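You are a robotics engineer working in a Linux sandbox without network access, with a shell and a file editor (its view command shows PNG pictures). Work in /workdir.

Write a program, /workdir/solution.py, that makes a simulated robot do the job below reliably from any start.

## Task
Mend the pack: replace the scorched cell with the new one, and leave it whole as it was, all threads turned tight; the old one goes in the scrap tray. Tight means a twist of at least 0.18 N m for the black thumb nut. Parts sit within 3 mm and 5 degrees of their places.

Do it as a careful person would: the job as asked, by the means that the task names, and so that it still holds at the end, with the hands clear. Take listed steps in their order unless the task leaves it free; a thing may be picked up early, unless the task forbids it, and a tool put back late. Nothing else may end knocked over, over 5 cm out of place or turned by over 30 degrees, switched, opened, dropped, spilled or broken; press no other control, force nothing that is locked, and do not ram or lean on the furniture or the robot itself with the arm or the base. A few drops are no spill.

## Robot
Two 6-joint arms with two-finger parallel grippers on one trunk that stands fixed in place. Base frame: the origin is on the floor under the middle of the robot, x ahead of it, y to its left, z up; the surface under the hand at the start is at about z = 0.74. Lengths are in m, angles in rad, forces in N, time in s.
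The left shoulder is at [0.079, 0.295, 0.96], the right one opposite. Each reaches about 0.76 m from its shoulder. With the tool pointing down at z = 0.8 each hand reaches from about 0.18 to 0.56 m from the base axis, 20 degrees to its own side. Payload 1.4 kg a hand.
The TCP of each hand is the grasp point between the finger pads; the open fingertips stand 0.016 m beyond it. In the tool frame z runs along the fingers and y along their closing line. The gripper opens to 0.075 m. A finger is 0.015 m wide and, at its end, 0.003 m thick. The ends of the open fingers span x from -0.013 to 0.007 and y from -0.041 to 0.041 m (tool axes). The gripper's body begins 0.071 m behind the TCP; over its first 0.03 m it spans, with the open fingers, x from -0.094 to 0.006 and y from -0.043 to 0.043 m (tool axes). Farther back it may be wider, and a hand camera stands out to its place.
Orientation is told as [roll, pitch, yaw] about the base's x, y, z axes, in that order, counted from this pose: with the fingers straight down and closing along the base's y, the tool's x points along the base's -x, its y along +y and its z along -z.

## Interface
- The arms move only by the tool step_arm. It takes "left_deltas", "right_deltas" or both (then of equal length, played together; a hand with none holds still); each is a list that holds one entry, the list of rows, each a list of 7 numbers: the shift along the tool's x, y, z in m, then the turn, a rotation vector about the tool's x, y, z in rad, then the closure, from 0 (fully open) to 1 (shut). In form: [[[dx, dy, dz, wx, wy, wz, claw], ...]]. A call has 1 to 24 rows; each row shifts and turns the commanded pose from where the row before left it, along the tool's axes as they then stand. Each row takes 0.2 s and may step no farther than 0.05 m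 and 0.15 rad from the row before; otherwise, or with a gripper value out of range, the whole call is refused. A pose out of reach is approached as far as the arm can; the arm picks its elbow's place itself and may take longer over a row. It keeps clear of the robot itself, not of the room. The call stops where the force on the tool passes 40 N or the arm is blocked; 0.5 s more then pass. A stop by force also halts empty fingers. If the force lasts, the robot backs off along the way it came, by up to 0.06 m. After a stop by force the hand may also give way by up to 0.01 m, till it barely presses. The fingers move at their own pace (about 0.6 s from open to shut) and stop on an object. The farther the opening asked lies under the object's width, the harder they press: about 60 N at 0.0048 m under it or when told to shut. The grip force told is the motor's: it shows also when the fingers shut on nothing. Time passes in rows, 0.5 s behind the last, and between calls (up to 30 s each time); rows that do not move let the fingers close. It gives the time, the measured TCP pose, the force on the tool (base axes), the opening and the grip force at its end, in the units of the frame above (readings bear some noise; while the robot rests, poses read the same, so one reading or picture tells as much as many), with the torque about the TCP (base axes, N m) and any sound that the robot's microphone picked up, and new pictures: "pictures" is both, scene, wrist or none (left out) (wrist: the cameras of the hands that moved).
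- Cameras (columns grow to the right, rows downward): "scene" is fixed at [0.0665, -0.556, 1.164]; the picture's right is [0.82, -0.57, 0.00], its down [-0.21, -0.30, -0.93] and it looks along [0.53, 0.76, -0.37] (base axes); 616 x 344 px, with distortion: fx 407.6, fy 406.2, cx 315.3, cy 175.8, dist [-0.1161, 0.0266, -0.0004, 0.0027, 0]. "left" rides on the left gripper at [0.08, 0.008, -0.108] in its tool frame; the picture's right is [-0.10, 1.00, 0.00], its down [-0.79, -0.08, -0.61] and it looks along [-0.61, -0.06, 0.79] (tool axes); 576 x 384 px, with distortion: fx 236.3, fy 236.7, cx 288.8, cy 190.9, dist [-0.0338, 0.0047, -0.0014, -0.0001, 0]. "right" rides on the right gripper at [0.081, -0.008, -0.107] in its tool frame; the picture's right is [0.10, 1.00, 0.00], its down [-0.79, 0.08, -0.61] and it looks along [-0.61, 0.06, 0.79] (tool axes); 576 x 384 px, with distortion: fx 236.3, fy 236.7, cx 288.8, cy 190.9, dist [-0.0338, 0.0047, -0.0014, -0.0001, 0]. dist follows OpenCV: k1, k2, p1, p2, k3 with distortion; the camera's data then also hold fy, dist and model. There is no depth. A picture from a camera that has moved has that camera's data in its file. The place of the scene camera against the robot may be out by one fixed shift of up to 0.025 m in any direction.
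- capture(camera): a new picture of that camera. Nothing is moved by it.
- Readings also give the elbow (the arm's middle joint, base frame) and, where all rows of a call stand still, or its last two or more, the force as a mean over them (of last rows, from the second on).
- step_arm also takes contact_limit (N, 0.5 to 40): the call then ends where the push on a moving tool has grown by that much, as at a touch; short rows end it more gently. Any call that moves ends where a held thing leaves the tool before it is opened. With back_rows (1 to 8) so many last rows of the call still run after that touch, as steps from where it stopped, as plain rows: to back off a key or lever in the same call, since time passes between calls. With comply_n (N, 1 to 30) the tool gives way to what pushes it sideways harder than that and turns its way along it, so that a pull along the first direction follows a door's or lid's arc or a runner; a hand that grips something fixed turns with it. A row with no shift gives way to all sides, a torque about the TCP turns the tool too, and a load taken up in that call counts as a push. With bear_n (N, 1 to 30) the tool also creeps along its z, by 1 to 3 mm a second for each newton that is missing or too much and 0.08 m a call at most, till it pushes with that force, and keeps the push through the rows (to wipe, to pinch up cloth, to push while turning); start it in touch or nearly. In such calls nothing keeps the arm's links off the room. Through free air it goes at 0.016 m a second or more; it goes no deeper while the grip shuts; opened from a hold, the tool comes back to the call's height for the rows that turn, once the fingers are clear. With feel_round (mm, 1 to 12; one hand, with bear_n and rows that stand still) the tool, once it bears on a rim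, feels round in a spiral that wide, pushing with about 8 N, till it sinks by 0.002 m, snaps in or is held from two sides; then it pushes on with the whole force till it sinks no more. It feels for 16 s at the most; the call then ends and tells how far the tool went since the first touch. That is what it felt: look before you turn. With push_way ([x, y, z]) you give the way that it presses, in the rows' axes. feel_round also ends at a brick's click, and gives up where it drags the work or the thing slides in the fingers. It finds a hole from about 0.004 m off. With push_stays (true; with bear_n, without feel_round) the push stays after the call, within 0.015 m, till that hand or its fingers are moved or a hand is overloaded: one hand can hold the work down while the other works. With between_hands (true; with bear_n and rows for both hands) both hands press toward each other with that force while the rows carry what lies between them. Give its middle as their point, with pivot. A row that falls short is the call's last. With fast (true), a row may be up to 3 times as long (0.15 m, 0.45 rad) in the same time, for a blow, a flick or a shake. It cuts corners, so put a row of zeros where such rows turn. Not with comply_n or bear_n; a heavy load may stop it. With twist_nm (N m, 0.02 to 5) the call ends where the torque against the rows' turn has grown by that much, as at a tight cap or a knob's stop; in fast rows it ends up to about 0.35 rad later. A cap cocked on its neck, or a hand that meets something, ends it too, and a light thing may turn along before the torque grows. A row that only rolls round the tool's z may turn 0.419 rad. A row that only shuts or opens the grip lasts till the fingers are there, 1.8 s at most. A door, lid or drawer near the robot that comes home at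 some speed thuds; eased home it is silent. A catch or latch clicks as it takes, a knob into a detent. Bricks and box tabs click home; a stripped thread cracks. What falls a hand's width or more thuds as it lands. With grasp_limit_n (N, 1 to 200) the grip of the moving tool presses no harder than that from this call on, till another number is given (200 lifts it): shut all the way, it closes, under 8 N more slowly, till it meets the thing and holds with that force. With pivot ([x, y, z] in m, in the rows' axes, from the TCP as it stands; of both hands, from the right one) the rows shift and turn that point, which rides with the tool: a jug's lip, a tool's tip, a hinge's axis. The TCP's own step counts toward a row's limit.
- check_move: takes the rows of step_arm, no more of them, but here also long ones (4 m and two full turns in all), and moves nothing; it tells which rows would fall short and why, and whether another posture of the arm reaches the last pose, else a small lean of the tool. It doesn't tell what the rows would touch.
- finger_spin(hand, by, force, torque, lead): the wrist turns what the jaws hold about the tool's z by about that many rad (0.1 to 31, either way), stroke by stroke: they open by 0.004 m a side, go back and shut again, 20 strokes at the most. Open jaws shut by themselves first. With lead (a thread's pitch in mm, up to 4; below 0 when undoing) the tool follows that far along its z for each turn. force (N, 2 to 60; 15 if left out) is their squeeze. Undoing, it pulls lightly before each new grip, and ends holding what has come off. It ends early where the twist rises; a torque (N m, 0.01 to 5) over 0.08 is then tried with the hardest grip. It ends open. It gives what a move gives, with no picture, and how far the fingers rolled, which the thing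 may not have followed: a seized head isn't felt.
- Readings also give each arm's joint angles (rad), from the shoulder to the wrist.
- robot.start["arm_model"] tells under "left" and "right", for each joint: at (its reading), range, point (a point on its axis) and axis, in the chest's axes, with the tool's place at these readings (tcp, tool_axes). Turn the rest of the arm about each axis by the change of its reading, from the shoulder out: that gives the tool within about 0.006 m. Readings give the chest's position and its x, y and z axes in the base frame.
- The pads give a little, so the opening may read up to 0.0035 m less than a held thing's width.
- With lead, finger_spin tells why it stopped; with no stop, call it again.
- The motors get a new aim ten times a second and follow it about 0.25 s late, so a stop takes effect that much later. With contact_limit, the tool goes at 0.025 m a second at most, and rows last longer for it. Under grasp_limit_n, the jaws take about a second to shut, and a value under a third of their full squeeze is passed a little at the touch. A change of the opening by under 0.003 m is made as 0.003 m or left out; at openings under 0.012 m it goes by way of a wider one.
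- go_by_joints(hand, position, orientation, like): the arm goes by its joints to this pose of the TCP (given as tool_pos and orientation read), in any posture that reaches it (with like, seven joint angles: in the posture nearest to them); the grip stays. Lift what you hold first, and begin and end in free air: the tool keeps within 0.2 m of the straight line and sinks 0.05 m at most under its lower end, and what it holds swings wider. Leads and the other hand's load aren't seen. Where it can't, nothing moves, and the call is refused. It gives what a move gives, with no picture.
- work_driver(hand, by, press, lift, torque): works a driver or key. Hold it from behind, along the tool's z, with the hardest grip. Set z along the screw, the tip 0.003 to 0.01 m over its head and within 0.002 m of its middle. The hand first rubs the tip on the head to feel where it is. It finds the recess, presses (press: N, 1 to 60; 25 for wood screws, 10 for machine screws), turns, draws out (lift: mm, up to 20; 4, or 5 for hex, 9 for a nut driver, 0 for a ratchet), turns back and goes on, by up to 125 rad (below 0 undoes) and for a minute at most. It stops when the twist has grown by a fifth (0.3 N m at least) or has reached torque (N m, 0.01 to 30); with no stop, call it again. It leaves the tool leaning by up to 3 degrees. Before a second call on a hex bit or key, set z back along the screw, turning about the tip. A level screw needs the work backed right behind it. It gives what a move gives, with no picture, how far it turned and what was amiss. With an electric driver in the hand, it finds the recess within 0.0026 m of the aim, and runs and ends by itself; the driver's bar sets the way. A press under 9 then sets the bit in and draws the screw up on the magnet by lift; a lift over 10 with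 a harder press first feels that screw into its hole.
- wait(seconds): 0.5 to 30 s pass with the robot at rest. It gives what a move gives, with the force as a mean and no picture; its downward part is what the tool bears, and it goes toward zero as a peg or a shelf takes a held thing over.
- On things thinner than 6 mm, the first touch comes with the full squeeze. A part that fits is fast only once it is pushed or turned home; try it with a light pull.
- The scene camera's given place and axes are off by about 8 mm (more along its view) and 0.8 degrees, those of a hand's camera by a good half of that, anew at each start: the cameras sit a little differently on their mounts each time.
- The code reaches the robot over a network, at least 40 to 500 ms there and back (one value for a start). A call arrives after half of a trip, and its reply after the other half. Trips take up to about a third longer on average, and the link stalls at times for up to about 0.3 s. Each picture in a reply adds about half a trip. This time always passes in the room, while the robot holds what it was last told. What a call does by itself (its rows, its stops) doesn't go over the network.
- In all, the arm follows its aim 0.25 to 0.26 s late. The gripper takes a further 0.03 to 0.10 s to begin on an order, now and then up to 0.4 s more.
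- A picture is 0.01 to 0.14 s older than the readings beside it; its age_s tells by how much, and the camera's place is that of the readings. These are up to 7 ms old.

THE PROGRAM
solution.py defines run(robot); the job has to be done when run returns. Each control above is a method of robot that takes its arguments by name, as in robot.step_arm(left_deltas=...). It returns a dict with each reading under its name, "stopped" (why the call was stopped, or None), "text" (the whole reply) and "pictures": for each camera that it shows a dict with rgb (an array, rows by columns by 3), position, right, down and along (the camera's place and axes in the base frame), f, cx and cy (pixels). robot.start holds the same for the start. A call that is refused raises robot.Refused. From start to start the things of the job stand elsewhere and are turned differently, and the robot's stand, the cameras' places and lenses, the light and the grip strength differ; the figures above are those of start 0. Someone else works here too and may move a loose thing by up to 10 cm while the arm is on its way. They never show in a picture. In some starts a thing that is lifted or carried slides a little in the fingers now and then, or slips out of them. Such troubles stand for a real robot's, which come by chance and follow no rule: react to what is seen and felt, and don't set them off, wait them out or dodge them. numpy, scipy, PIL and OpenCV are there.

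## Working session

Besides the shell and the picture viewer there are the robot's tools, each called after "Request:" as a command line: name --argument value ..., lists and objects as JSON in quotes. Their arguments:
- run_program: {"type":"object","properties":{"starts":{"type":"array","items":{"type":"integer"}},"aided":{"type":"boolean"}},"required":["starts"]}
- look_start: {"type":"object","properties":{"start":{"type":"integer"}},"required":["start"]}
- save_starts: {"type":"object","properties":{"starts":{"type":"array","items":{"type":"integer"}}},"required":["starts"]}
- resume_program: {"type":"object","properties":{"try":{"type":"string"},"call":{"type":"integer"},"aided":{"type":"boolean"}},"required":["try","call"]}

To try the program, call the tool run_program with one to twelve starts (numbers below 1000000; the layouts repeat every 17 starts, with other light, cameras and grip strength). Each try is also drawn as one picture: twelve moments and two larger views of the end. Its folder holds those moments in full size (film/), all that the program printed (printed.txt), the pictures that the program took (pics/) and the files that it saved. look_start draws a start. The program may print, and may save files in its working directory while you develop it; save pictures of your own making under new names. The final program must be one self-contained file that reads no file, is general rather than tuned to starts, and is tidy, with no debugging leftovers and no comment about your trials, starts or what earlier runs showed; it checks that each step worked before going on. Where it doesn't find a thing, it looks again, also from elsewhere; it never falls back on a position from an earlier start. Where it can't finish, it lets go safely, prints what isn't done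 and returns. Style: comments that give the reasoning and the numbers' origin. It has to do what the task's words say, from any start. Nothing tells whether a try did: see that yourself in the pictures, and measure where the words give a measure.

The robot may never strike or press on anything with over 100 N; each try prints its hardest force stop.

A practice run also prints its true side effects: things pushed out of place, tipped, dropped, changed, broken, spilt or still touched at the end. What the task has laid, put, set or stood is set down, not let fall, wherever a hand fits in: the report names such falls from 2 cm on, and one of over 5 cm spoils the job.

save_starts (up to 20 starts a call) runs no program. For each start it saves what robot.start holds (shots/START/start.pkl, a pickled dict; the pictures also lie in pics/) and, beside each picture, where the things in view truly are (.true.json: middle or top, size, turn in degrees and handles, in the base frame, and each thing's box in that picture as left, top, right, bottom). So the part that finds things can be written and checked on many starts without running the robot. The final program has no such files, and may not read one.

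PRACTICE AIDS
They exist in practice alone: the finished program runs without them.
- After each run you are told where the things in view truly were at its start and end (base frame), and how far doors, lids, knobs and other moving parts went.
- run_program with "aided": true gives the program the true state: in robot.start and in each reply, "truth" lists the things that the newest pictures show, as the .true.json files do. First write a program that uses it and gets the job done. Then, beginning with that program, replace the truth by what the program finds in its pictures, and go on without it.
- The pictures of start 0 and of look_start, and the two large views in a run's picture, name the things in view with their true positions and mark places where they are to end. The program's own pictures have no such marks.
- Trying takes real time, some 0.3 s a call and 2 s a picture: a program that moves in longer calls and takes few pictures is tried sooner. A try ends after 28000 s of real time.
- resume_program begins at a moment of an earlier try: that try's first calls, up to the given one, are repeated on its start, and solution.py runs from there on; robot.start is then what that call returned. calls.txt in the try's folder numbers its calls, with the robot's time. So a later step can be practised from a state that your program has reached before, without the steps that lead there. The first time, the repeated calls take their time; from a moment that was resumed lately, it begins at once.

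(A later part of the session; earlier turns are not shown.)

```bash
cd /workdir && cat src/c_edges.py | sed -n 1,70p; grep -n "class Sight" -A95 src/c_edges.py | sed -n 1,110p
```

```text
# ---------------------------------------------------------------- laying shapes on a picture's edges

def is_mat(rgb, share=0.5):
    """Whether a colour has this share of the mat's blueness: shadow and sheen do, black that mirrors it doesn't."""
    return (rgb[..., 2:] > rgb[..., :2] * (BLUE[2] / np.array(BLUE[:2])) ** share).all(-1) & (rgb[..., 2] > 50)


def tone(rgb):
    """Colour as brightness and two hues, scaled so that shading and grain make about one unit."""
    r, g, b = np.moveaxis(np.log(np.maximum(rgb, 0) + 25.0), -1, 0)
    return np.stack([(r + g + b) / 3 / 0.25, (r - g) / 0.17, ((r + g) / 2 - b) / 0.17], axis=-1)


def heed(due):
    """Weights for a tone's three parts: the stronger its hue, the less counts its brightness, which sheen changes."""
    return np.where([True, False, False], 1 / (1 + norm(due[..., 1:], axis=-1, keepdims=True) / 3), 1)


def alike(seen, due):
    """How alike two tones are, from 0 to 1."""
    return np.exp(-((heed(due) * (seen - due)) ** 2).sum(-1) / 8)


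class Picture:
    """A picture with its lens. Spots on it are told in the pixels of an ideal lens, from its middle."""

    def __init__(self, data):
        self.data = data
        self.f = data["f"]
        axes = np.array([data["right"], data["down"], data["along"]]).T
        self.read = pose(data["position"], Rotation.from_matrix(axes).as_rotvec())
        rgb = data["rgb"].astype(np.float32)
        # The bench's mat serves as the grey card: it takes out the camera's gain and colour cast.
        mat = is_mat(rgb, 0.3)
        gain = np.array(BLUE) / np.median(rgb[mat], axis=0) if mat.sum() > 500 else np.ones(3)
        self.rgb = rgb * gain.astype(np.float32)

    def project(self, points):
        return self.f * points[..., :2] / np.maximum(points[..., 2:], 1e-3)

    def rays(self, spots):
        return np.concatenate([spots / self.f, np.ones(spots.shape[:-1] + (1,))], axis=-1)

    def pixels(self, spots):
        k1, k2, p1, p2, k3 = self.data.get("dist", np.zeros(5))
        x, y = spots[..., 0] / self.f, spots[..., 1] / self.f
        r2 = np.minimum(x * x + y * y, 2.5)  # the lens's polynomial folds back outside the picture
        radial = 1 + r2 * (k1 + r2 * (k2 + r2 * k3))
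        u = self.f * (x * radial + 2 * p1 * x * y + p2 * (r2 + 2 * x * x)) + self.data["cx"]
        v = self.data.get("fy", self.f) * (y * radial + p1 * (r2 + 2 * y * y) + 2 * p2 * x * y)
        return np.stack([u, v + self.data["cy"]], axis=-1).astype(np.float32)

    def shows(self, spots, margin=3):
        at = self.pixels(spots)
        return ((at > margin) & (at < np.array(self.rgb.shape[1::-1]) - 1 - margin)).all(axis=-1)

    def colours(self, spots):
        """Colours at a two-dimensional array of spots."""
        return cv2.remap(self.rgb, self.pixels(spots), None, cv2.INTER_LINEAR, borderMode=cv2.BORDER_REPLICATE)


# A body's pose is told in the bench frame, or in the camera's if it rides with the hand. Its number is None
# where it only hides things, 0 for a landmark, and counts from 1 for the bodies whose own pose is sought.
Body = namedtuple("Body", "solids pose rides number")


def in_camera(bodies, view):
    """Each solid with its pose in the camera's frame and its body's number; view: the bench in that frame."""
    return [(solid, body.pose if body.rides else view @ body.pose, body.number)
            for body in bodies for solid in body.solids]
272:class Sight:
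273-    """A picture beside what the known bodies should make of it, on a grid of 3 pixels."""
274-
275-    STEP, MIDDLE = 3, np.array([105, 70])
276-
277-    def __init__(self, picture, view, bodies):
278-        self.picture, self.view, self.matched = picture, view, {}
279-        spots = np.stack(np.meshgrid(*(self.STEP * np.arange(-half, half + 1.0) for half in self.MIDDLE)), axis=-1)
280-        rgb = sum(picture.colours(spots + shift) for shift in circle(1, 4)) / 4
281-        self.tones, self.mat = tone(rgb), is_mat(rgb)
282-        self.hand, scene = [body for body in bodies if body.rides], in_camera(bodies, view)
283-        hits = first_hits(scene, picture.rays(spots).reshape(-1, 3))
284-        which, due, depth = (values.reshape(spots.shape[:2] + values.shape[1:]) for values in hits)
285-        self.depth = np.where(picture.shows(spots) & (due[..., 0] >= 0), depth, 0)
286-        self.owner = np.array([index for index, body in enumerate(bodies) for _ in body.solids] + [-1])[which]
287-        # A colour is strange if it isn't the mat's and no known body within two grid steps accounts for it.
288-        due = np.where(due[..., :1] >= 0, tone(due), tone(np.array(BLACK)))
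289-        due[(due == tone(np.array(BLUE, float))).all(-1)] = 0
290-        known = [alike(self.tones, np.roll(due, (a, b), axis=(0, 1))) for a in (-2, 0, 2) for b in (-2, 0, 2)]
291-        self.strange = np.clip(1.2 - 2 * np.max(known, axis=0), 0, 1) * ~self.mat
292-
293-    def cells(self, spots):
294-        at = np.clip(np.rint(spots / self.STEP), -self.MIDDLE, self.MIDDLE).astype(int) + self.MIDDLE
295-        return at[..., 1], at[..., 0]
296-
297-    def find(self, points):
298-        """The grid cells of points in the bench frame, and whether no known body hides them."""
299-        points = apply(self.view, points)
300-        at = self.cells(self.picture.project(points))
301-        return at, (points[..., 2] < self.depth[at] + 6 * MM) & (self.depth[at] > 0)
302-
303-    def facing(self, places, marks):
304-        """The marks of a body at these poses, in the bench frame, and how squarely each faces the camera."""
305-        eye = inv(self.view @ places)[..., None, :3, 3]
306-        return apply(places, marks[:, :3]), (unit(eye - marks[:, :3]) * marks[:, 3:6]).sum(-1)
307-
308-    def maps(self, shape):
309-        """How well each grid cell matches each of a shape's colours, with some allowance for shading."""
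310-        if shape not in self.matched:
311-            match = np.minimum(1.5 * alike(self.tones[:, :, None], tone(shape.colours)), 1)
312-            self.matched[shape] = match * ((0.3 + 0.7 * self.strange) * ~self.mat)[..., None]
313-        return self.matched[shape]
314-
315-    def likeness(self, shape, rest, places):
316-        """From 0 to 1 for a shape moved from `rest` by each of `places`: all its colours show there,
317-        no mat shows just inside its rim, and none of its colours just outside."""
318-        marks = shape.marks[shape.marks[:, 3:6] @ rest[2, :3] > -0.5][:140]
319-        patches = (marks[:, None, 6:] == shape.colours).all(-1)
320-        points, facing = self.facing(places @ rest, marks)
321-        at, seen = self.find(points)
322-        facing = np.maximum(facing, 0) + 1e-9
323-        sizes = (facing * seen + 1e-9) @ patches
324-        matches = (self.maps(shape)[(*at, patches.argmax(1))] * facing * seen) @ patches / np.maximum(sizes, 1e-9)
325-        # In a geometric mean one colour can't make up for another: a white wall isn't half a pack.
326-        inside = np.exp((sizes * np.log(matches + 0.05)).sum(-1) / sizes.sum(-1))
327-        in_view = np.minimum(sizes.sum(-1) / facing.sum(-1) / 0.7, 1)
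328-        corners = self.picture.project(apply(self.view @ places @ rest, shape.corners))
329-        outward = circle(1, 12)
330-        rim = np.take_along_axis(corners, (corners @ outward.T).argmax(1)[..., None], axis=1)
331-        rim = np.hstack([rim + share * (np.roll(rim, -1, axis=1) - rim) for share in (0.25, 0.75)])
332-        outward = np.vstack([unit(outward + np.roll(outward, -1, axis=0))] * 2)
333-        inner, outer = self.cells(rim - 2 * outward), self.cells(rim + 4 * outward)
334-        seen = self.depth[outer] > 0
335-        spill = ((self.maps(shape).max(-1)[outer] * seen).sum(-1) + 1) / (seen.sum(-1) + 1)
336-        return inside * in_view * (1 - spill) * (1 - 0.7 * self.mat[inner].mean(-1))
337-
338-    def scan(self, shape, spots, yaws, rise=0):
339-        """The likeliest few poses of a shape that rests near one of these spots, give or take `rise` in height."""
340-        at, seen = self.find(spots + apply(shape.rests[0], shape.middle))
341-        spots = spots[seen & (maximum_filter(self.maps(shape).max(-1), 3)[at] > 0.4)]
342-        dice, eye, found = np.random.default_rng(0), inv(self.view)[:3, 3], []
343-        for rest in shape.rests if len(spots) else []:
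344-            upright = shape.is_round and abs(rest[2, 2]) > 0.5
345-            places = (pose(spots)[:, None] @ turn(yaws[:1] if upright else yaws)).reshape(-1, 4, 4)
346-            scores = in_batches(lambda some: self.likeness(shape, rest, some), places, 2000)
347-            for _ in range(max(6 // len(shape.rests), 3)):
348-                best = places[scores.argmax()]
349-                near = norm(places[:, :3, 3] - best[:3, 3], axis=1) < max(shape.size / 4, 15 * MM)
350-                scores[near & (places[:, :3, 0] @ best[:3, 0] > np.cos(40 * DEG))] = 0
351-                for size in (1, 0.6, 0.35, 0.2):
352-                    steps = size * dice.standard_normal((300, 6)) * (np.arange(300) > 0)[:, None]
353-                    sight_line = (best[:3, 3] - eye) / (best[2, 3] - eye[2])
354-                    slide = exp(steps * [2 * MM + shape.size / 30, 2 * MM + shape.size / 30, 0, 0, 0, 6 * DEG])
355-                    tries = pose(rise * steps[:, 2:3] * sight_line) @ best @ slide
356-                    merits = self.likeness(shape, rest, tries)
357-                    best = tries[merits.argmax()]
358-                found.append((merits.max(), best @ rest))
359-        return [place for merit, place in sorted(found, key=lambda pair: -pair[0])[:5] if merit > 0.15]
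360-
361-    def agreement(self, shape, place):
362-        """How well a body's colours show at this pose, each colour counting the same however small its patch."""
363-        points, facing = self.facing(place, shape.marks)
364-        seen = self.find(points)[1] & (facing > 0.3)
365-        spots = self.picture.project(apply(self.view, points))
366-        match = alike(tone(self.picture.colours(spots[None])[0]), tone(shape.marks[:, 6:]))
367-        patches = [seen & (shape.marks[:, 6:] == colour).all(1) for colour in shape.colours]
```

```bash
cd /workdir && cat lg.sh; ls runs | tail -25; grep -c . runs/029_start217/printed.txt; grep "While" runs/029_start217/printed.txt; cat snap.py | head -60
```

```text
#!/bin/sh
# lg.sh RUN FROM_REGEX [N] [grep -v regex]
awk -v p="$2" '$0~p{f=1} f' runs/$1*/note.txt | grep -v "${4:-spot }" | sed 's/  */ /g; s/\[ /[/g' | cut -c1-190 | head -${3:-100}
026_start25
027_start32
027_start34
027_start39
027_start41
028_start204
028_start205
028_start208
028_start209
028_start210
028_start211
028_start215
028_start220
029_start206
029_start207
029_start212
029_start213
029_start214
029_start216
029_start217
029_start218
029_start219
029_start226
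029_start228
029_start245
7
While trying to put the scorched cell in the tray: the place for the scorched cell isn't free.
While trying to put the scorched cell in the tray: the place for the scorched cell isn't free.
While trying to put in the new cell: the new cell has shifted in the fingers.
While trying to put in the new cell: the contact strip isn't where it was.
While trying to put in the contact strip: the contact strip isn't where it was.
While trying to put in the contact strip: the right nut isn't where it was.
"""Loads the snapshots of a run, for trying the vision offline."""
import pickle, json, sys, os, time, glob, types, numpy as np
exec(compile(open('/workdir/final.py').read() + open('/workdir/trace.py').read(), '/workdir/solution.py', 'exec'))
_T['out'] = open(os.devnull, 'w')
def loadall(path):
    with open(path, 'rb') as f:
        while True:
            try: yield pickle.load(f)
            except EOFError: return
def snaps(run): return list(loadall(f'{run}/snaps.pkl'))
_jobs = {}
def restore(run, s):
    if run not in _jobs:
        start = next(loadall(f'{run}/tape.pkl'))
        _jobs[run] = Job(types.SimpleNamespace(start=start))
        _jobs[run].all = list(_jobs[run].things)
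    job, st = _jobs[run], s['state']
    _T['job'] = job
    job.things = [t for t in job.all if len(st['things']) == len(job.all) or t is not job.cells[1]]
    byname = {a.name: a for a in job.arms}
    for t, d in zip(job.things, st['things']):
        vars(t).update(d); t.shape = _SH[d['shape']]; t.holder = byname.get(d['holder'])
    for a, d in zip(job.arms, st['arms']):
        vars(a).update({k: (v.copy() if isinstance(v, np.ndarray) else v) for k, v in d.items()}); a.held = None if d['held'] is None else job.things[d['held']]
    job.arm = byname[st['arm']]
    job.bare = np.unpackbits(st['bare'])[:job.bare.size].reshape(job.bare.shape).astype(bool)
    if 'picture' in s:
        pic = Picture({**s['picture'], 'rgb': cv2.imdecode(s['picture']['rgb'], 1)})
        job.arm.picture = lambda: pic
        return job, pic
    return job, None
def relook(run, s):
    job, pic = restore(run, s); a = s['args']
    r = job.look(None if a['thing'] is None else job.things[a['thing']], a['shift'], a['angle'])
    return job, pic, r
def draw(pic, view, bodies, k=2, colour=(255, 0, 255), im=None):
    if im is None: im = cv2.resize(pic.data['rgb'], None, fx=k, fy=k, interpolation=cv2.INTER_CUBIC)
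    o = Outline(pic, in_camera([b._replace(number=0) if b.number is None and b.solids is not MAT and b.solids is not PALM else b for b in bodies], view), 2.5)
    if len(o.spots):
        off, sc = o.matches(2)
        for (u, v), ok in zip(pic.pixels(o.spots), (sc > 0.2) & (abs(off) < 1)):
            cv2.circle(im, (int(round((u + .5) * k - .5)), int(round((v + .5) * k - .5))), 1 if k > 1 else 0, (0, 255, 0) if ok else colour, -1)
    return im
def save(name, ims, cols=2):
    ims = list(ims); ims += [np.zeros_like(ims[0])] * (-len(ims) % cols)
    cv2.imwrite(f'/workdir/v/{name}.png', np.vstack([np.hstack(ims[i:i + cols]) for i in range(0, len(ims), cols)])[..., ::-1])
def label(im, text):
    cv2.putText(im, str(text), (4, 14), 0, 0.5, (255, 255, 0), 1); return im
```

```bash
cd /workdir && for r in 028_start204 028_start205 029_start212 029_start213 029_start214 029_start226 029_start228; do echo "== $r"; cat runs/$r/printed.txt | head; done; cat see.py; grep -n "missing\|MISHAP\|While" runs/029_start217/note.txt | head -40; sed -n 1,6p runs/029_start217/note.txt | cut -c1-200
```

```text
== 028_start204
While trying to put in the cover: the left arm was stopped: stopped in row 5 (left hand): the held thing left the tool; the commanded pose is now the measured one.
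While trying to put in the cover: the cover slipped out of the fingers.
The pack is mended.
== 028_start205
While trying to screw on the left nut: the left nut isn't where it was.
The pack is mended.
== 029_start212
While trying to take off the contact strip: the fingers missed the contact strip.
While trying to put in the cover: the cover isn't where it was.
The pack is mended.
== 029_start213
While trying to take off the cover: the cover isn't where it was.
The pack is mended.
== 029_start214
While trying to take off the contact strip: the contact strip slipped out of the fingers.
The pack is mended.
== 029_start226
While trying to put in the new cell: the new cell slid in the fingers.
While trying to put in the new cell: the new cell isn't where it was.
The pack is mended.
== 029_start228
While trying to screw on the right nut: the right nut isn't where it was.
The pack is mended.
"""see.py RUN n n n ... [k=2] : the looks of a run with their outlines"""
from snap import *
from snap import _p,_T,_hand
run=glob.glob(f'runs/{sys.argv[1]}*')[0]; S=snaps(run); ims=[]
opt=dict(k=2,w=760,h=560,cols=3,raw=0,x=288,y=170); ns=[]
for a in sys.argv[2:]:
    if '=' in a: opt[a.split('=')[0]]=int(a.split('=')[1])
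    else: ns.append(int(a))
fits=[]; f0=Bench.fit
def keep(self,*a,**k):
    fits.append(f0(self,*a,**k)); return fits[-1]
Bench.fit=keep
for n in ns:
    s=S[n-1]; del fits[:]
    if s['chain'][0]=='look': job,pic,r=relook(run,s)
    else: job,pic=restore(run,s); job.look(); r=None
    f=fits[0]; k=opt['k']
    print(n,s['chain'][:3],r,[' '.join(f'{a:.0f}/{b}' for a,b in zip(f.found,f.due)) for f in fits])
    im=draw(pic,f.view,f.bodies if not opt['raw'] else [],k)
    ims.append(label(cv2.getRectSubPix(im,(opt['w'],opt['h']),(opt['x']*k,opt['y']*k)),n))
save('a',ims,min(opt['cols'],len(ims)))
   0.0 c0    persist(look over the bench, outer)
   0.0 c0     survey()
   0.0 c0      use(left)
   5.6 c1          . r 11 <-348.7 -459.0 260.3 yaw -45 tilt 0 roll -0> lag [1.3 1.  0.3] w 74.9 F [ 2.3 -2.2  1.4] Tz -0.06
   7.4 c2         . l 4 <-291.5 140.2 281.2 yaw -10 tilt 25 roll -0> lag [-1.4  0.2  1.2] w 74.9 F [ 0.   0.2 -0.3] Tz -0.03
   8.6 c3         . l 1 <-291.6 140.1 281.3 yaw -10 tilt 25 roll -0> lag [-1.   0.   0.8] w 74.9 F [-0.7  0.5 -0.7] Tz -0.06
```

```bash
cd /workdir && cat trace.py
```

```text
# ======================================================= DEV ONLY
import pickle as _pk, time as _tm, traceback as _tb, sys as _sys, os as _os
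_T = dict(job=None, depth=0, n=0, calls=0, out=None, tape=None, snaps=None, clock=0.0)
np.set_printoptions(precision=1, suppress=True, linewidth=200)
_SH = {k: v for k, v in globals().items() if isinstance(v, Shape)}

def _note(*a):
    if _T['out'] is None:
        _T['out'] = open('note.txt', 'w')
    print(f"{_T['clock']:6.1f} c{_T['calls']:<4d}" + ' ' * _T['depth'], *a, file=_T['out'], flush=True)

def _p(m):
    if m is None: return 'None'
    l = log(m)
    return f"[{l[0]/MM:.1f} {l[1]/MM:.1f} {l[2]/MM:.1f} | {l[3]/DEG:.1f} {l[4]/DEG:.1f} {l[5]/DEG:.1f}]"

def _hand(m):
    g = apply(m, GRIP) / MM
    return f"<{g[0]:.1f} {g[1]:.1f} {g[2]:.1f} yaw {np.arctan2(-m[0,1], m[1,1])/DEG:.0f} tilt {np.arctan2(-m[2,0], -m[2,2])/DEG:.0f} roll {np.arcsin(m[2,1])/DEG:.0f}>"

def _s(v):
    if isinstance(v, Thing): return v.name
    if isinstance(v, Arm): return v.name
    if isinstance(v, Goals): return f"Goals({len(v.places)})"
    if isinstance(v, Strokes): return f"Strokes({v.arm.name} tilt {v.tilt/DEG:.0f} {v.low/DEG:.0f}..{v.high/DEG:.0f})"
    if isinstance(v, np.ndarray):
        if v.shape == (4, 4): return _hand(v) if v[2, 2] < -0.3 and abs(v[2, 1]) < 0.5 else _p(v)
        return f"array{v.shape}"
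    if isinstance(v, (float, np.floating)): return f"{v:.4f}"
    if isinstance(v, tuple): return '(' + ', '.join(map(_s, v)) + ')'
    if callable(v): return getattr(v, '__name__', 'fn')
    return str(v)[:60]

def _wrap(cls, name):
    inner = getattr(cls, name)
    def outer(self, *a, **k):
        _note(f"{name}({', '.join(map(_s, a))})")
        _T['depth'] += 1
        t = _tm.process_time()
        try:
            r = inner(self, *a, **k)
        except Exception as e:
            _T['depth'] -= 1
            _note(f"!! {name}: {type(e).__name__} {e}")
            raise
        _T['depth'] -= 1
        t = _tm.process_time() - t
        if r is not None or t > 2: _note(f"-> {_s(r)}" + (f"  cpu {t:.1f}" if t > 2 else ''))
        return r
    setattr(cls, name, outer)

def _pack(d):
    return {**d, 'rgb': cv2.imencode('.png', d['rgb'], [cv2.IMWRITE_PNG_COMPRESSION, 1])[1]}

def _state(job):
    arms = [{k: (job.things.index(v) if k == 'held' and v else v) for k, v in vars(a).items() if k not in ('robot', 'reply', 'picture')} for a in job.arms]
    things = [{**vars(t), 'shape': next(k for k, v in _SH.items() if v is t.shape), 'holder': t.holder and t.holder.name} for t in job.things]
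    return dict(arms=arms, things=things, arm=job.arm.name, bare=np.packbits(job.bare))

class _Rec:
    def __init__(self, robot):
        self.robot, self.start, self.Refused = robot, robot.start, robot.Refused
        _T['tape'] = open('tape.pkl', 'wb'); _T['snaps'] = open('snaps.pkl', 'wb')
        _pk.dump(robot.start, _T['tape'])
    def __getattr__(self, name):
        def call(**k):
            r = getattr(self.robot, name)(**k)
            _T['calls'] += 1; _T['clock'] = r['clock']
            _pk.dump((name, k, {**r, 'pictures': {c: _pack(d) for c, d in r.get('pictures', {}).items()}}), _T['tape']); _T['tape'].flush()
            if r['stopped']: _note('STOP', r['stopped'])
            extra = [l for l in r['text'].split('\n') if 'sound' in l.lower() or 'heard' in l.lower() or 'short' in l.lower()]
            if extra: _note('TEXT', extra)
            return r
        return call

_picture = Arm.picture
def _snap(self):
    p = _picture(self)
    f, chain = _sys._getframe(1), []
    loc = f.f_locals
    args = dict(thing=loc['thing'] and _T['job'].things.index(loc['thing']), shift=loc['shift'], angle=loc['angle']) if f.f_code.co_name == 'look' else {}
    while f and len(chain) < 8:
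        if f.f_code.co_name not in ('outer', '<genexpr>'): chain.append(f.f_code.co_name)
        f = f.f_back
    _T['n'] += 1
    if _T['snaps']:
        _pk.dump(dict(n=_T['n'], call=_T['calls'], chain=chain, args=args, state=_state(_T['job']), picture=_pack(p.data), truth=self.reply.get('truth')), _T['snaps']); _T['snaps'].flush()
    return p
Arm.picture = _snap

_fit = Fit.__init__
def _fitted(self, *a):
    _fit(self, *a)
    if not _T.get('quiet'):
        _note('  fit', ' '.join(f"{int(f)}/{int(d)}" for f, d in zip(self.found, self.due)), 'view', self.shift[:3] / MM, self.shift[3:6] / DEG)
Fit.__init__ = _fitted

_look = Bench.look
def _looked(self, thing=None, *a):
    r = _look(self, thing, *a)
    arm = self.arm
    s = f"look#{_T['n']} {arm.name} {_hand(arm.tool)}"
    if thing: s += f" {thing.name} {r} {_p(thing.pose)}"
    if arm.held: s += f" HELD {_p(arm.tool @ arm.held.pose)} slid {_p(inv(arm.held.taken) @ arm.held.pose)}"
    _note(s)
    return r
Bench.look = _looked

_spot = Bench.spot
def _spotted(self, thing, *a):
    t = _tm.process_time()
    _T['quiet'] = True
    r = _spot(self, thing, *a)
    _T['quiet'] = False
    _note(f"spot {thing.name} {r:.2f} {'' if thing.missing else _p(thing.pose)} cpu {_tm.process_time() - t:.1f}")
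    return r
Bench.spot = _spotted

_play = Arm.play
def _played(self, rows, **k):
    try:
        return _play(self, rows, **k)
    finally:
        if 'pictures' not in k:
            _note(f"   . {self.name[0]} {len(rows)} {_hand(self.tool)} lag {(self.read - self.aim)[:3, 3] / MM} w {self.width / MM:.1f} F {np.array(self.reply[self.name + '_force'])} Tz {self.reply[self.name + '_torque'][2]}")
Arm.play = _played

for _c, _names in ((Arm, 'find_fingers'), (Bench, 'find find_pack survey use'), (Handler, 'fetch choose_grasp detours best_goal pick lower let_go set_down shed insert'),
                   (Job, 'plan_strokes nut_height unscrew lift_off start_nut screw_on is_tight find_scorched scrap put_back recover persist retire')):
    for _n in _names.split():
        if hasattr(_c, _n): _wrap(_c, _n)

_init = Job.__init__
def _made(self, robot):
    _T['job'] = self
    _init(self, robot)
Job.__init__ = _made

_run = run
def run(robot):
    try:
        _run(_Rec(robot))
    except BaseException:
        _note(_tb.format_exc())
        print(_tb.format_exc()[-600:])
    _note('cpu total', _tm.process_time())
```

```bash
cd /workdir && grep -n -B3 "!! " runs/029_start217/note.txt | grep -v " \. \| fit " | sed 's/  */ /g' | cut -c1-210 | head -50; for r in 212 213 214 226 228; do echo == $r; grep -n -B4 "!! " runs/029_start$r/note.txt | grep -v " \. " | sed 's/  */ /g' | cut -c1-200 | head -14; done
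```

```text
574-1082.6 c407 look#62 left <-170.5 -162.2 130.8 yaw -1 tilt 31 roll -2> HELD [-170.4 -163.9 78.5 | -1.0 1.8 73.9] slid [-1.0 1.5 -0.3 | 1.2 1.1 -0.0]
575:1082.6 c407 !! set_down: Mishap the place for the scorched cell isn't free
576:1082.6 c407 !! fetch: Mishap the place for the scorched cell isn't free
577:1082.6 c407 !! scrap: Mishap the place for the scorched cell isn't free
--
611-1121.4 c417 look#67 left <-170.0 -162.2 129.6 yaw -1 tilt 31 roll -1> HELD [-169.4 -162.9 77.3 | -0.7 0.6 74.4] slid [-1.0 1.6 -0.2 | 1.3 1.1 -0.0]
612:1121.4 c417 !! set_down: Mishap the place for the scorched cell isn't free
613:1121.4 c417 !! fetch: Mishap the place for the scorched cell isn't free
614:1121.4 c417 !! scrap: Mishap the place for the scorched cell isn't free
--
768-1286.7 c497 look#91 left <-3.4 -29.8 134.3 yaw -75 tilt 29 roll -1> HELD [-4.3 -28.4 84.6 | 0.0 1.8 -74.8] slid [-0.2 0.4 0.4 | 0.1 0.3 0.0]
769:1286.7 c497 !! insert: Mishap the new cell has shifted in the fingers
770:1286.7 c497 !! put_back: Mishap the new cell has shifted in the fingers
--
1010-1520.9 c644 look#120 left <1.3 -32.5 59.4 yaw -75 tilt 34 roll 0> new cell True [0.6 -31.0 12.2 | 0.1 0.1 -74.7]
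1011-1520.9 c644 spot contact strip 0.28 cpu 1.3
1012:1520.9 c644 !! let_go: Mishap the contact strip isn't where it was
1013:1520.9 c644 !! put_back: Mishap the contact strip isn't where it was
--
1052-1554.2 c657 look#125 left <-100.8 -1.3 88.2 yaw -89 tilt 40 roll 2> contact strip False [-100.9 -1.9 -1.0 | -0.3 -1.3 0.5]
1053:1554.2 c657 !! pick: Mishap the contact strip isn't where it was
1054:1554.2 c657 !! fetch: Mishap the contact strip isn't where it was
1055:1554.2 c657 !! put_back: Mishap the contact strip isn't where it was
--
1307-1803.6 c819 look#157 left <-3.5 2.0 81.8 yaw -89 tilt 44 roll -2> contact strip True [-0.5 -0.5 76.9 | 0.5 0.2 0.0]
1308-1803.6 c819 spot right nut 0.28 cpu 2.6
1309:1803.6 c819 !! let_go: Mishap the right nut isn't where it was
1310:1803.6 c819 !! put_back: Mishap the right nut isn't where it was
== 212
460- 794.8 c345 look#50 left <0.8 -0.8 93.5 yaw -90 tilt 25 roll 0> contact strip True [0.8 -0.6 76.6 | -0.1 -0.4 0.0]
464: 798.6 c348 !! pick: Mishap the fingers missed the contact strip
465: 798.6 c348 !! fetch: Mishap the fingers missed the contact strip
--
845-1094.0 c573 fit 30/45 140/159 74/74 view [-0.1 -0.3 0.1] [ 0. -0. -0.]
846-1094.0 c573 fit 2/489 74/217 view [0. 0.1 0.1] [ 0. -0. 0.]
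847-1094.0 c573 look#99 left <1.7 -1.0 83.3 yaw -90 tilt 25 roll 0> cover False [0.5 -0.7 71.0 | -0.0 -0.0 0.1]
848:1094.0 c573 !! let_go: Mishap the cover isn't where it was
849:1094.0 c573 !! put_back: Mishap the cover isn't where it was
== 213
435- 801.3 c330 fit 106/157 221/225 208/217 view [-0.3 -0.4 0.7] [ 0. -0.2 0. ]
436- 801.3 c330 fit 107/158 201/208 view [-0.4 -0.2 0.7] [ 0. -0.2 -0. ]
437- 801.3 c330 look#47 left <-178.7 -1.1 11.7 yaw -90 tilt 30 roll 0> cover False [-180.3 -0.6 0.0 | -0.0 0.0 -0.0]
438: 801.3 c330 !! let_go: Mishap the cover isn't where it was
439: 801.3 c330 !! set_down: Mishap the cover isn't where it was
== 214
462- 812.4 c353 STOP stopped in row 2 (left hand): the held thing left the tool; the commanded pose is now the measured one
464: 812.4 c353 !! pick: Mishap the contact strip slipped out of the fingers
465: 812.4 c353 !! fetch: Mishap the contact strip slipped out of the fingers
== 226
590- 868.4 c399 let_go(0.0000)
592- 870.9 c401 fit 73/73 92/105 121/151 view [-1. 0.8 -0.2] [ 0.1 -0.1 -0. ]
593- 870.9 c401 look#69 left <119.8 89.8 14.5 yaw -19 tilt 34 roll 0> new cell True [66.5 108.2 12.3 | 77.2 54.8 55.1]
594: 870.9 c401 !! pick: Mishap the new cell slid in the fingers
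595: 870.9 c401 !! fetch: Mishap the new cell slid in the fingers
596: 870.9 c401 !! put_back: Mishap the new cell slid in the fingers
--
614- 893.4 c410 fit 78/78 87/104 173/211 view [ 0.3 -0.2 -0.1] [ 0. 0. -0.]
615- 893.4 c410 fit 78/78 172/210 view [ 0.4 -0.2 -0.1] [0. 0. 0.]
616- 893.4 c410 look#72 left <113.2 91.8 12.4 yaw -19 tilt 30 roll -0> new cell False [65.9 108.8 12.9 | 77.6 55.2 55.0]
617: 893.4 c410 !! pick: Mishap the new cell isn't where it was
618: 893.4 c410 !! fetch: Mishap the new cell isn't where it was
619: 893.4 c410 !! put_back: Mishap the new cell isn't where it was
== 228
812-1011.5 c508 fit 19/19 0/66 101/101 0/0 view [ 0.1 -0.2 -0.1] [ 0.1 -0. 0. ]
813-1011.5 c508 fit 20/20 101/101 0/0 view [ 0.1 -0.2 -0.1] [ 0.1 -0. 0. ]
814-1011.5 c508 look#98 left <-220.6 -59.2 43.2 yaw -90 tilt 24 roll 0> right nut False [-220.6 -62.0 0.5 | -0.1 -0.1 -90.2]
815:1011.5 c508 !! pick: Mishap the right nut isn't where it was
816:1011.5 c508 !! fetch: Mishap the right nut isn't where it was
817:1011.5 c508 !! start_nut: Mishap the right nut isn't where it was
818:1011.5 c508 !! screw_on: Mishap the right nut isn't where it was
```

```bash
cd /workdir && export OMP_NUM_THREADS=1 OPENBLAS_NUM_THREADS=1 && python3 see.py 029_start217 62 120 125 157 k=1 w=576 h=384 x=288 y=192 cols=2 && cp v/a.png v/b.png && python3 see.py 029_start212 50 99 k=1 w=576 h=384 x=288 y=192 cols=2 && cp v/a.png v/c.png && python3 see.py 029_start213 47 46 k=1 w=576 h=384 x=288 y=192 cols=2 && python3 -c "
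import cv2,numpy as np
cv2.imwrite('v/d.png',np.vstack([cv2.imread('v/c.png'),cv2.imread('v/a.png')]))"; sed -n 455,466p runs/029_start212/note.txt | sed 's/  */ /g' | cut -c1-200; sed -n 452,465p runs/029_start214/note.txt | sed 's/  */ /g' | cut -c1-200
```

```text
62 ['look', '_looked', 'set_down'] False ['8/340 78/105 0/227']
120 ['look', '_looked', 'watch'] True ['411/717 42/50 160/178']
125 ['look', '_looked', 'watch'] False ['452/549 10/48 117/154', '451/549 117/154']
157 ['look', '_looked', 'watch'] True ['166/260 110/141 152/193']
50 ['look', '_looked', 'watch'] True ['204/251 212/229 185/231']
99 ['look', '_looked', 'watch'] False ['30/45 140/159 74/74', '2/489 74/217']
47 ['look', '_looked', 'watch'] False ['106/157 221/225 208/217', '107/158 201/208']
46 ['look', '_looked', 'set_down'] False ['129/276 194/199 238/250']
 791.8 c342 . l 1 <0.6 -0.3 117.8 yaw -90 tilt 25 roll 0> lag [ 0.1 0.1 -0.6] w 37.7 F [ 9.1 -2.3 0.2] Tz 0.03
 792.6 c343 fit 186/223 189/200 195/239 view [-0. 0.1 -0.3] [-0. 0. -0.]
 792.6 c343 look#49 left <0.4 -0.7 117.5 yaw -90 tilt 25 roll 0> contact strip True [0.8 -0.3 76.9 | 0.1 -0.3 0.0]
 794.0 c344 . l 2 <-0.1 -0.5 92.8 yaw -90 tilt 25 roll 0> lag [-0.3 -0.3 2.3] w 37.7 F [1.9 0.6 1.8] Tz -0.03
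 794.8 c345 fit 204/251 212/229 185/231 view [-0.9 -0.6 0.2] [ 0. -0. -0.2]
 794.8 c345 look#50 left <0.8 -0.8 93.5 yaw -90 tilt 25 roll 0> contact strip True [0.8 -0.6 76.6 | -0.1 -0.4 0.0]
 796.0 c346 . l 1 <0.3 -0.8 89.7 yaw -90 tilt 25 roll 0> lag [-0.1 -0.3 -0.3] w 37.7 F [ 4.6 -0.6 0.1] Tz -0.02
 797.6 c347 . l 1 <0.7 -0.8 88.7 yaw -90 tilt 25 roll 0> lag [ 0.4 -0.3 -1.2] w 21.5 F [-5.8 1.1 -0.3] Tz -0.02
 798.6 c348 . l 1 <0.7 -0.9 88.9 yaw -90 tilt 25 roll 0> lag [ 0.4 -0.3 -1. ] w 37.4 F [0.1 0.1 0.7] Tz -0.02
 798.6 c348 !! pick: Mishap the fingers missed the contact strip
 798.6 c348 !! fetch: Mishap the fingers missed the contact strip
 799.7 c349 . l 1 <0.6 -0.9 89.0 yaw -90 tilt 25 roll 0> lag [ 0.4 -0.3 -0.9] w 48.4 F [ 0. 0.2 -0.3] Tz -0.01
 802.3 c344 . l 2 <-1.2 -2.0 91.1 yaw -90 tilt 35 roll 0> lag [-1.9 -0.8 0.6] w 37.6 F [-7.2 2.1 0.7] Tz 0.0
 803.1 c345 fit 170/200 152/179 201/224 view [-0.3 0.3 1.1] [-0. -0. -0.1]
 803.1 c345 look#50 left <-0.3 -1.2 91.0 yaw -90 tilt 35 roll 0> contact strip True [0.9 -0.3 77.3 | 0.2 -0.1 0.1]
 804.3 c346 . l 1 <1.0 -1.1 91.5 yaw -90 tilt 35 roll 0> lag [ 0.2 -0.5 0.6] w 37.6 F [-4.1 -0.1 1.1] Tz -0.01
 805.1 c347 . l 1 <-0.1 0.0 90.2 yaw -90 tilt 35 roll -0> lag [-0.8 0.6 -0.6] w 37.6 F [-2.1 -0.2 0.4] Tz 0.04
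 805.9 c348 . l 1 <1.3 -0.7 90.6 yaw -90 tilt 35 roll 0> lag [ 0.5 -0.2 -0.2] w 37.6 F [-5.3 1. -0.2] Tz 0.01
 807.7 c349 . l 1 <1.1 0.2 90.6 yaw -90 tilt 34 roll -0> lag [ 0.4 0.8 -0.2] w 17.2 F [-0.6 0. 0.5] Tz -0.01
 808.7 c350 . l 2 <1.1 0.6 96.5 yaw -90 tilt 34 roll -0> lag [ 0. 0.4 -2.1] w 17.2 F [-7.9 2.1 -1.9] Tz 0.01
 809.7 c351 . l 2 <0.9 0.8 102.1 yaw -90 tilt 34 roll -0> lag [-0.2 0.5 -4.5] w 17.2 F [ 6.4 -2.2 -0.5] Tz 0.03
 810.7 c352 . l 2 <1.0 0.3 109.9 yaw -90 tilt 34 roll -0> lag [-0.1 0.1 -4.7] w 17.2 F [ 0.7 0. -2.8] Tz -0.02
 812.4 c353 STOP stopped in row 2 (left hand): the held thing left the tool; the commanded pose is now the measured one
 812.4 c353 . l 2 <1.1 -1.0 119.1 yaw -90 tilt 34 roll 0> lag [0. 0. 0.] w 0.0 F [-4.3 1.6 -0.2] Tz -0.01
 812.4 c353 !! pick: Mishap the contact strip slipped out of the fingers
 812.4 c353 !! fetch: Mishap the contact strip slipped out of the fingers
```

View /workdir/v/b.png

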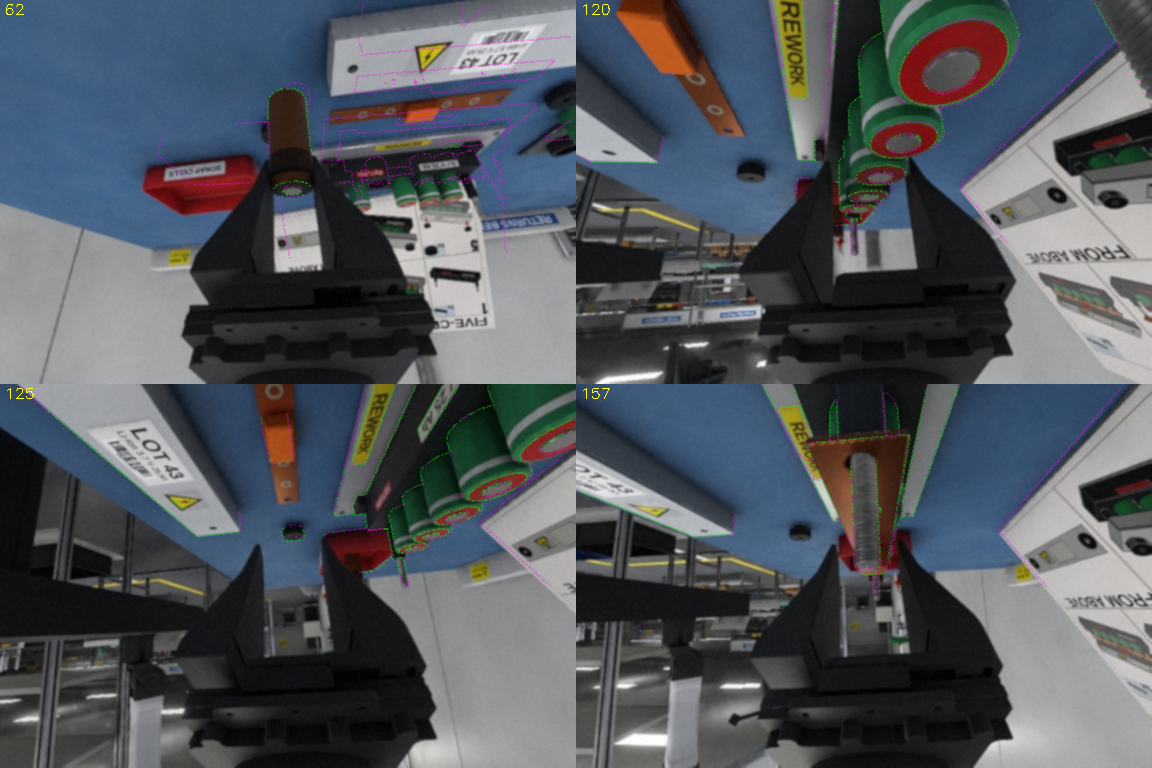

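View /workdir/v/d.png

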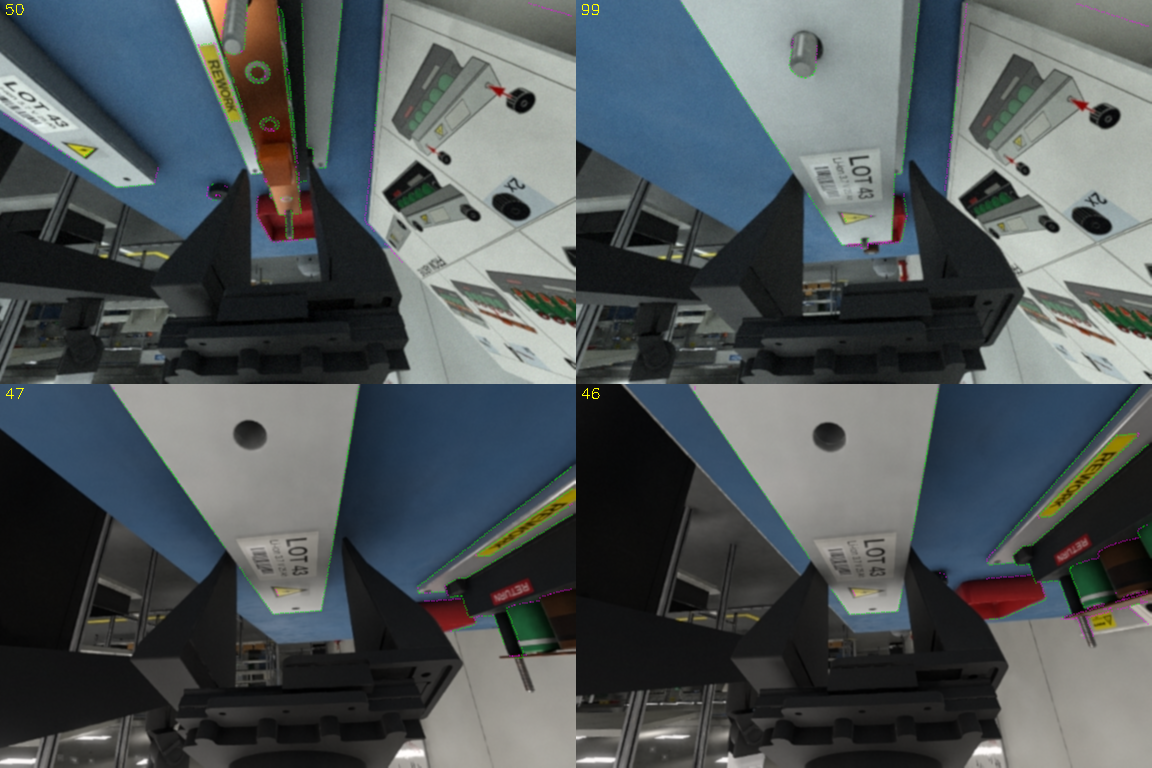

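```bash
cd /workdir && sed -n 70,270p src/c_edges.py; sed -n 367,372p src/c_edges.py
```

```text
            for body in bodies for solid in body.solids]


def first_hits(scene, rays):
    """For rays from the camera: the first solid that each meets (-1: none), its colour, and the depth there."""
    depth, which = np.full(len(rays), np.inf), np.full(len(rays), -1)
    for index, (solid, frame, _) in enumerate(scene):
        corners = apply(frame, solid.corners)
        if corners[:, 2].max() < 0:
            continue
        near = np.arange(len(rays))
        if corners[:, 2].min() > 1e-3:
            flat = corners[:, :2] / corners[:, 2:]
            (left, top), (right, bottom) = flat.min(0), flat.max(0)
            x, y = rays[:, 0], rays[:, 1]
            near = np.flatnonzero((x >= left) & (x <= right) & (y >= top) & (y <= bottom))
        enter = solid.entry(inv(frame)[:3, 3], rays[near] @ frame[:3, :3])
        hit = (enter > 0) & (enter < depth[near])
        depth[near[hit]], which[near[hit]] = enter[hit], index
    return which, np.array([solid.colour for solid, _, _ in scene] + [UNKNOWN], float)[which], depth


class Outline:
    """Points on the visible outlines of the numbered bodies, each with the colours due on its two sides."""

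    GAMMA = 1.9  # undoing the pictures' gamma keeps a blurred edge from creeping toward its dark side

    def __init__(self, picture, scene, spacing, only=None):
        found = [np.zeros((0, 7))]
        for index, (solid, frame, number) in enumerate(scene):
            if number is None or not solid.traced or only not in (None, number):
                continue
            facing = solid.planes @ inv(frame)[:, 3] > 0
            ends = apply(frame, solid.edges[facing[solid.sides[:, 0]] != facing[solid.sides[:, 1]]])
            # A long edge may pass by the camera, so it is cut into pieces.
            cuts = np.linspace(ends[:, 0], ends[:, 1], 9 if len(ends) < 20 else 2, axis=1)
            ends = np.stack([cuts[:, :-1], cuts[:, 1:]], axis=2).reshape(-1, 2, 3)
            ends = ends[(ends[:, :, 2] > 0.015).all(1)]
            flat = picture.project(ends)
            way = flat[:, 1] - flat[:, 0]
            outward = np.cross(ends[:, 0], ends[:, 1]) @ apply(frame, solid.corners.mean(0))
            normal = unit(way[:, ::-1] * [1, -1]) * np.sign(outward)[:, None]
            run = np.r_[0, np.cumsum(np.clip(norm(way, axis=1), 1e-9, 1000))]
            steps = np.arange(spacing / 2, run[-1], spacing)
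            edge = np.searchsorted(run, steps) - 1
            share = ((steps - run[edge]) / np.diff(run)[edge])[:, None]
            points = ends[edge, 0] * (1 - share) + ends[edge, 1] * share
            found.append(np.c_[points, normal[edge], np.tile([index, number], (len(edge), 1))])
        found = np.vstack(found)
        found = found[picture.shows(picture.project(found[:, :3]))]
        spots, normals = picture.project(found[:, :3]), found[:, 3:5]
        # A point counts where two clearly different colours meet, each wider than the pictures' blur.
        probes = spots[:, None] + np.array([-1.6, -0.2, 0.2, 1.6])[:, None] * normals[:, None]
        which, colour, _ = first_hits(scene, picture.rays(probes.reshape(-1, 2)))
        which, colour = which.reshape(-1, 4), colour.reshape(-1, 4, 3)
        inside, outside = tone(colour[:, 1]), tone(colour[:, 2])
        keep = ((which[:, 1] == found[:, 5]) & (colour >= 0).all((1, 2))
                & (colour[:, 0] == colour[:, 1]).all(1) & (colour[:, 2] == colour[:, 3]).all(1)
                & (norm(np.minimum(heed(inside), heed(outside)) * (inside - outside), axis=1) > 1.6))
        self.picture = picture
        self.points, self.spots, self.normals = found[keep, :3], spots[keep], normals[keep]
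        self.numbers, own, other = found[keep, 6].astype(int), colour[keep, 1], colour[keep, 2]
        # Hue is blurred more than brightness: two pixels from an edge, a fifth of it comes from the other side.
        bleed = 0.2 * (other - own - (other - own).mean(1, keepdims=True))
        self.inside, self.outside = tone(own + bleed), tone(other - bleed)
        # A body as bright as the mat is told from it by hue alone, or its shadow would pass for its edge.
        contrast, shade = (outside - inside)[keep], unit(np.array(BLUE) ** self.GAMMA)
        self.by_hue = (other == BLUE).all(1) & (np.abs(contrast[:, 0]) < 0.45 * norm(contrast[:, 1:], axis=1))
        self.step = other ** self.GAMMA - own ** self.GAMMA
        self.step -= np.outer(self.step @ shade * self.by_hue, shade)

    def slopes(self):
        """Pixels that each point moves outward for a small motion told in the camera's frame."""
        depth = self.points[:, 2:]
        push = np.c_[self.normals, -(self.normals * self.points[:, :2] / depth).sum(1)] * self.picture.f / depth
        return np.c_[push, np.cross(self.points, push)]

    def search(self, reach):
        """Places across the outline, half a pixel apart; how much each looks like the edge that is due
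        (0 to 1); and how steeply the colour changes there."""
        wide = np.arange(-reach - 2, reach + 2.25, 0.5)
        spots = self.spots[:, None] + wide[:, None] * self.normals[:, None]
        along = (self.normals[:, ::-1] * [1, -1])[:, None]
        rgb = sum(self.picture.colours(spots + side * along) for side in (-1, 0, 1)) / 3
        seen, inside, outside = tone(rgb), self.inside[:, None], self.outside[:, None]
        before, after = seen[:, :-8], seen[:, 8:]
        weights = np.minimum(heed(inside), heed(outside))
        due = weights * (outside - inside)
        rise = np.clip((weights * (after - before) * due).sum(2) / (due * due).sum(2), 0, 1)
        # What lies behind a body is less sure than its own colour.
        score = rise * alike(before, inside) * (0.4 + 0.6 * alike(after, outside))
        level = (np.maximum(rgb, 0) ** self.GAMMA * unit(self.step)[:, None]).sum(2)
        gradient = gaussian_filter1d(level, 1.2, axis=1, order=1)[:, 4:-4]
        return wide[4:-4], score * self.picture.shows(spots[:, 4:-4], 1), gradient

    def matches(self, reach):
        """Each point's offset to its edge, from the steepest place near the best score, and that score."""
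        offsets, score, gradient = self.search(reach)
        rows = np.arange(len(score))
        best = (score * np.exp(-0.5 * (offsets / reach) ** 2)).argmax(1)
        near = np.abs(np.arange(len(offsets)) - best[:, None]) <= 3
        peak = np.clip(np.where(near, gradient, -np.inf).argmax(1), 1, len(offsets) - 2)
        a, b, c = (gradient[rows, peak + k] for k in (-1, 0, 1))
        sharp = (b >= a) & (b >= c) & (b > 0)
        shift = 0.25 * (a - c) / np.minimum(a - 2 * b + c, -1e-9)
        return offsets[peak] + shift * sharp, score[rows, best] * sharp

    def sweep(self, slopes, doubt):
        """The correction, among ever closer draws from its covariance, that lays the most points on edges."""
        dice = np.random.default_rng(0)
        root = np.linalg.cholesky(doubt)
        moves = slopes @ root
        reach = float(np.clip(np.ceil(3 * np.percentile(norm(moves, axis=1), 80)), 4, 60))
        sharp = self.search(reach)[1]
        rows, mean, shape = np.arange(len(moves)), np.zeros(6), np.eye(6)
        for blur in np.geomspace(max(reach / 8, 1), 0.7, 7 if reach > 8 else 3):
            score = gaussian_filter1d(maximum_filter(sharp, (1, int(2 * blur) | 1)), 2 * blur, axis=1)
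            score = np.pad(score, ((0, 0), (1, 1)))
            draws = mean + dice.standard_normal((1500, 6)) @ shape.T
            at = np.clip(np.rint((draws @ moves.T + reach) * 2).astype(int) + 1, 0, score.shape[1] - 1)
            merit = score[rows, at].mean(1) - 0.002 * (draws ** 2).sum(1)
            best = draws[np.argsort(merit)[-60:]]
            mean, shape = best.mean(0), np.linalg.cholesky(1.5 * np.cov(best.T) + 1e-6 * np.eye(6))
        return root @ mean


class Fit:
    """Lays bodies on one picture, by moving the view and the sought bodies within their doubts.

    doubts: the covariance of the view (in the camera's axes), then that of each sought body (in its own).
    By the bodies' numbers, `due` counts the outline points in view and `found` those that lie on an edge.
    `support` is that share for the motion that they tell least: low for a long body that has moved lengthwise.
    """

    def __init__(self, picture, view, bodies, doubts):
        self.picture, self.view, self.bodies = picture, view, bodies
        prior = block_diag(*doubts) + 1e-12 * np.eye(6 * len(doubts))
        self.shift, self.doubt = np.zeros(len(prior)), prior
        self.due, self.found, self.support = np.zeros((3, len(doubts)))
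        for number in range(len(doubts)):
            # The camera first, then body by body: draws are dense enough in six unknowns at a time.
            outline, slopes = self.trace(4.0, number or None)
            if len(slopes) >= 8:
                own, step = slice(6 * number, 6 * number + 6), np.zeros(len(prior))
                step[own] = outline.sweep(slopes[:, own], prior[own, own])
                self.advance(step)
        stiffness = inv(prior)
        for reach in (4, 3, 2, 2):
            outline, slopes = self.trace(2.5)
            if len(slopes) < 8:
                return
            offsets, score = outline.matches(reach)
            # Neighbouring points err together, so each counts as good to a pixel only, and the shapes to 0.2 mm.
            grain = np.hypot(1, 0.2 * MM * picture.f / outline.points[:, 2])
            offsets, slopes, step = offsets / grain, slopes / grain[:, None], np.zeros(len(prior))
            for _ in range(5):
                weight = np.clip(3 * score - 0.3, 0, 1) / (1 + ((offsets - slopes @ step) / (0.35 * reach)) ** 2) ** 2
                self.doubt = inv((slopes.T * weight) @ slopes + stiffness)
                step = self.doubt @ ((slopes.T * weight) @ offsets - stiffness @ self.shift)
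            self.advance(step)
        on_edge = (score > 0.2) & (np.abs(offsets - slopes @ step) < 1 + 0.6 * outline.by_hue)
        self.due = np.bincount(outline.numbers, minlength=len(doubts))
        self.found = np.bincount(outline.numbers, on_edge, len(doubts))
        for number in range(1, len(doubts)):
            own = slice(6 * number, 6 * number + 6)
            told, due = ((slopes[:, own].T * counts) @ slopes[:, own] + stiffness[own, own] for counts in (on_edge, 1))
            self.support[number] = np.linalg.eigvals(np.linalg.solve(due, told)).real.min()

    def trace(self, spacing, only=None):
        """The outline as it stands, and the pixels that its points move with each unknown."""
        outline = Outline(self.picture, in_camera(self.bodies, self.view), spacing, only)
        moves = outline.slopes()
        slopes = np.zeros((len(moves), len(self.shift)))
        for body in self.bodies:
            own = outline.numbers == body.number
            slopes[own, :6] = 0 if body.rides else moves[own]
            if body.number:
                frame = body.pose if body.rides else self.view @ body.pose
                slopes[own, 6 * body.number:6 * body.number + 6] = moves[own] @ adjoint(frame)
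        return outline, slopes

    def advance(self, step):
        self.shift = self.shift + step
        moves = exp(step.reshape(-1, 6))
        self.view = moves[0] @ self.view
        self.bodies = [body._replace(pose=body.pose @ moves[body.number]) if body.number else body
                       for body in self.bodies]

    def pose(self, number):
        return next(body.pose for body in self.bodies if body.number == number)

    def quality(self, number):
        """The share of a body's outline that was found; a glimpse of under 20 points counts for less."""
        return self.found[number] / max(self.due[number], 20)

    def shows(self, number):
        """Whether a body is where it was laid. Shadows and sheen can cost it half of its outline."""
        return self.quality(number) > 0.4 and self.support[number] > 0.15


# ---------------------------------------------------------------- searching a picture by colour
        patches = [seen & (shape.marks[:, 6:] == colour).all(1) for colour in shape.colours]
        return np.mean([match[patch].mean() for patch in patches if patch.sum() >= 5] or [0])
```

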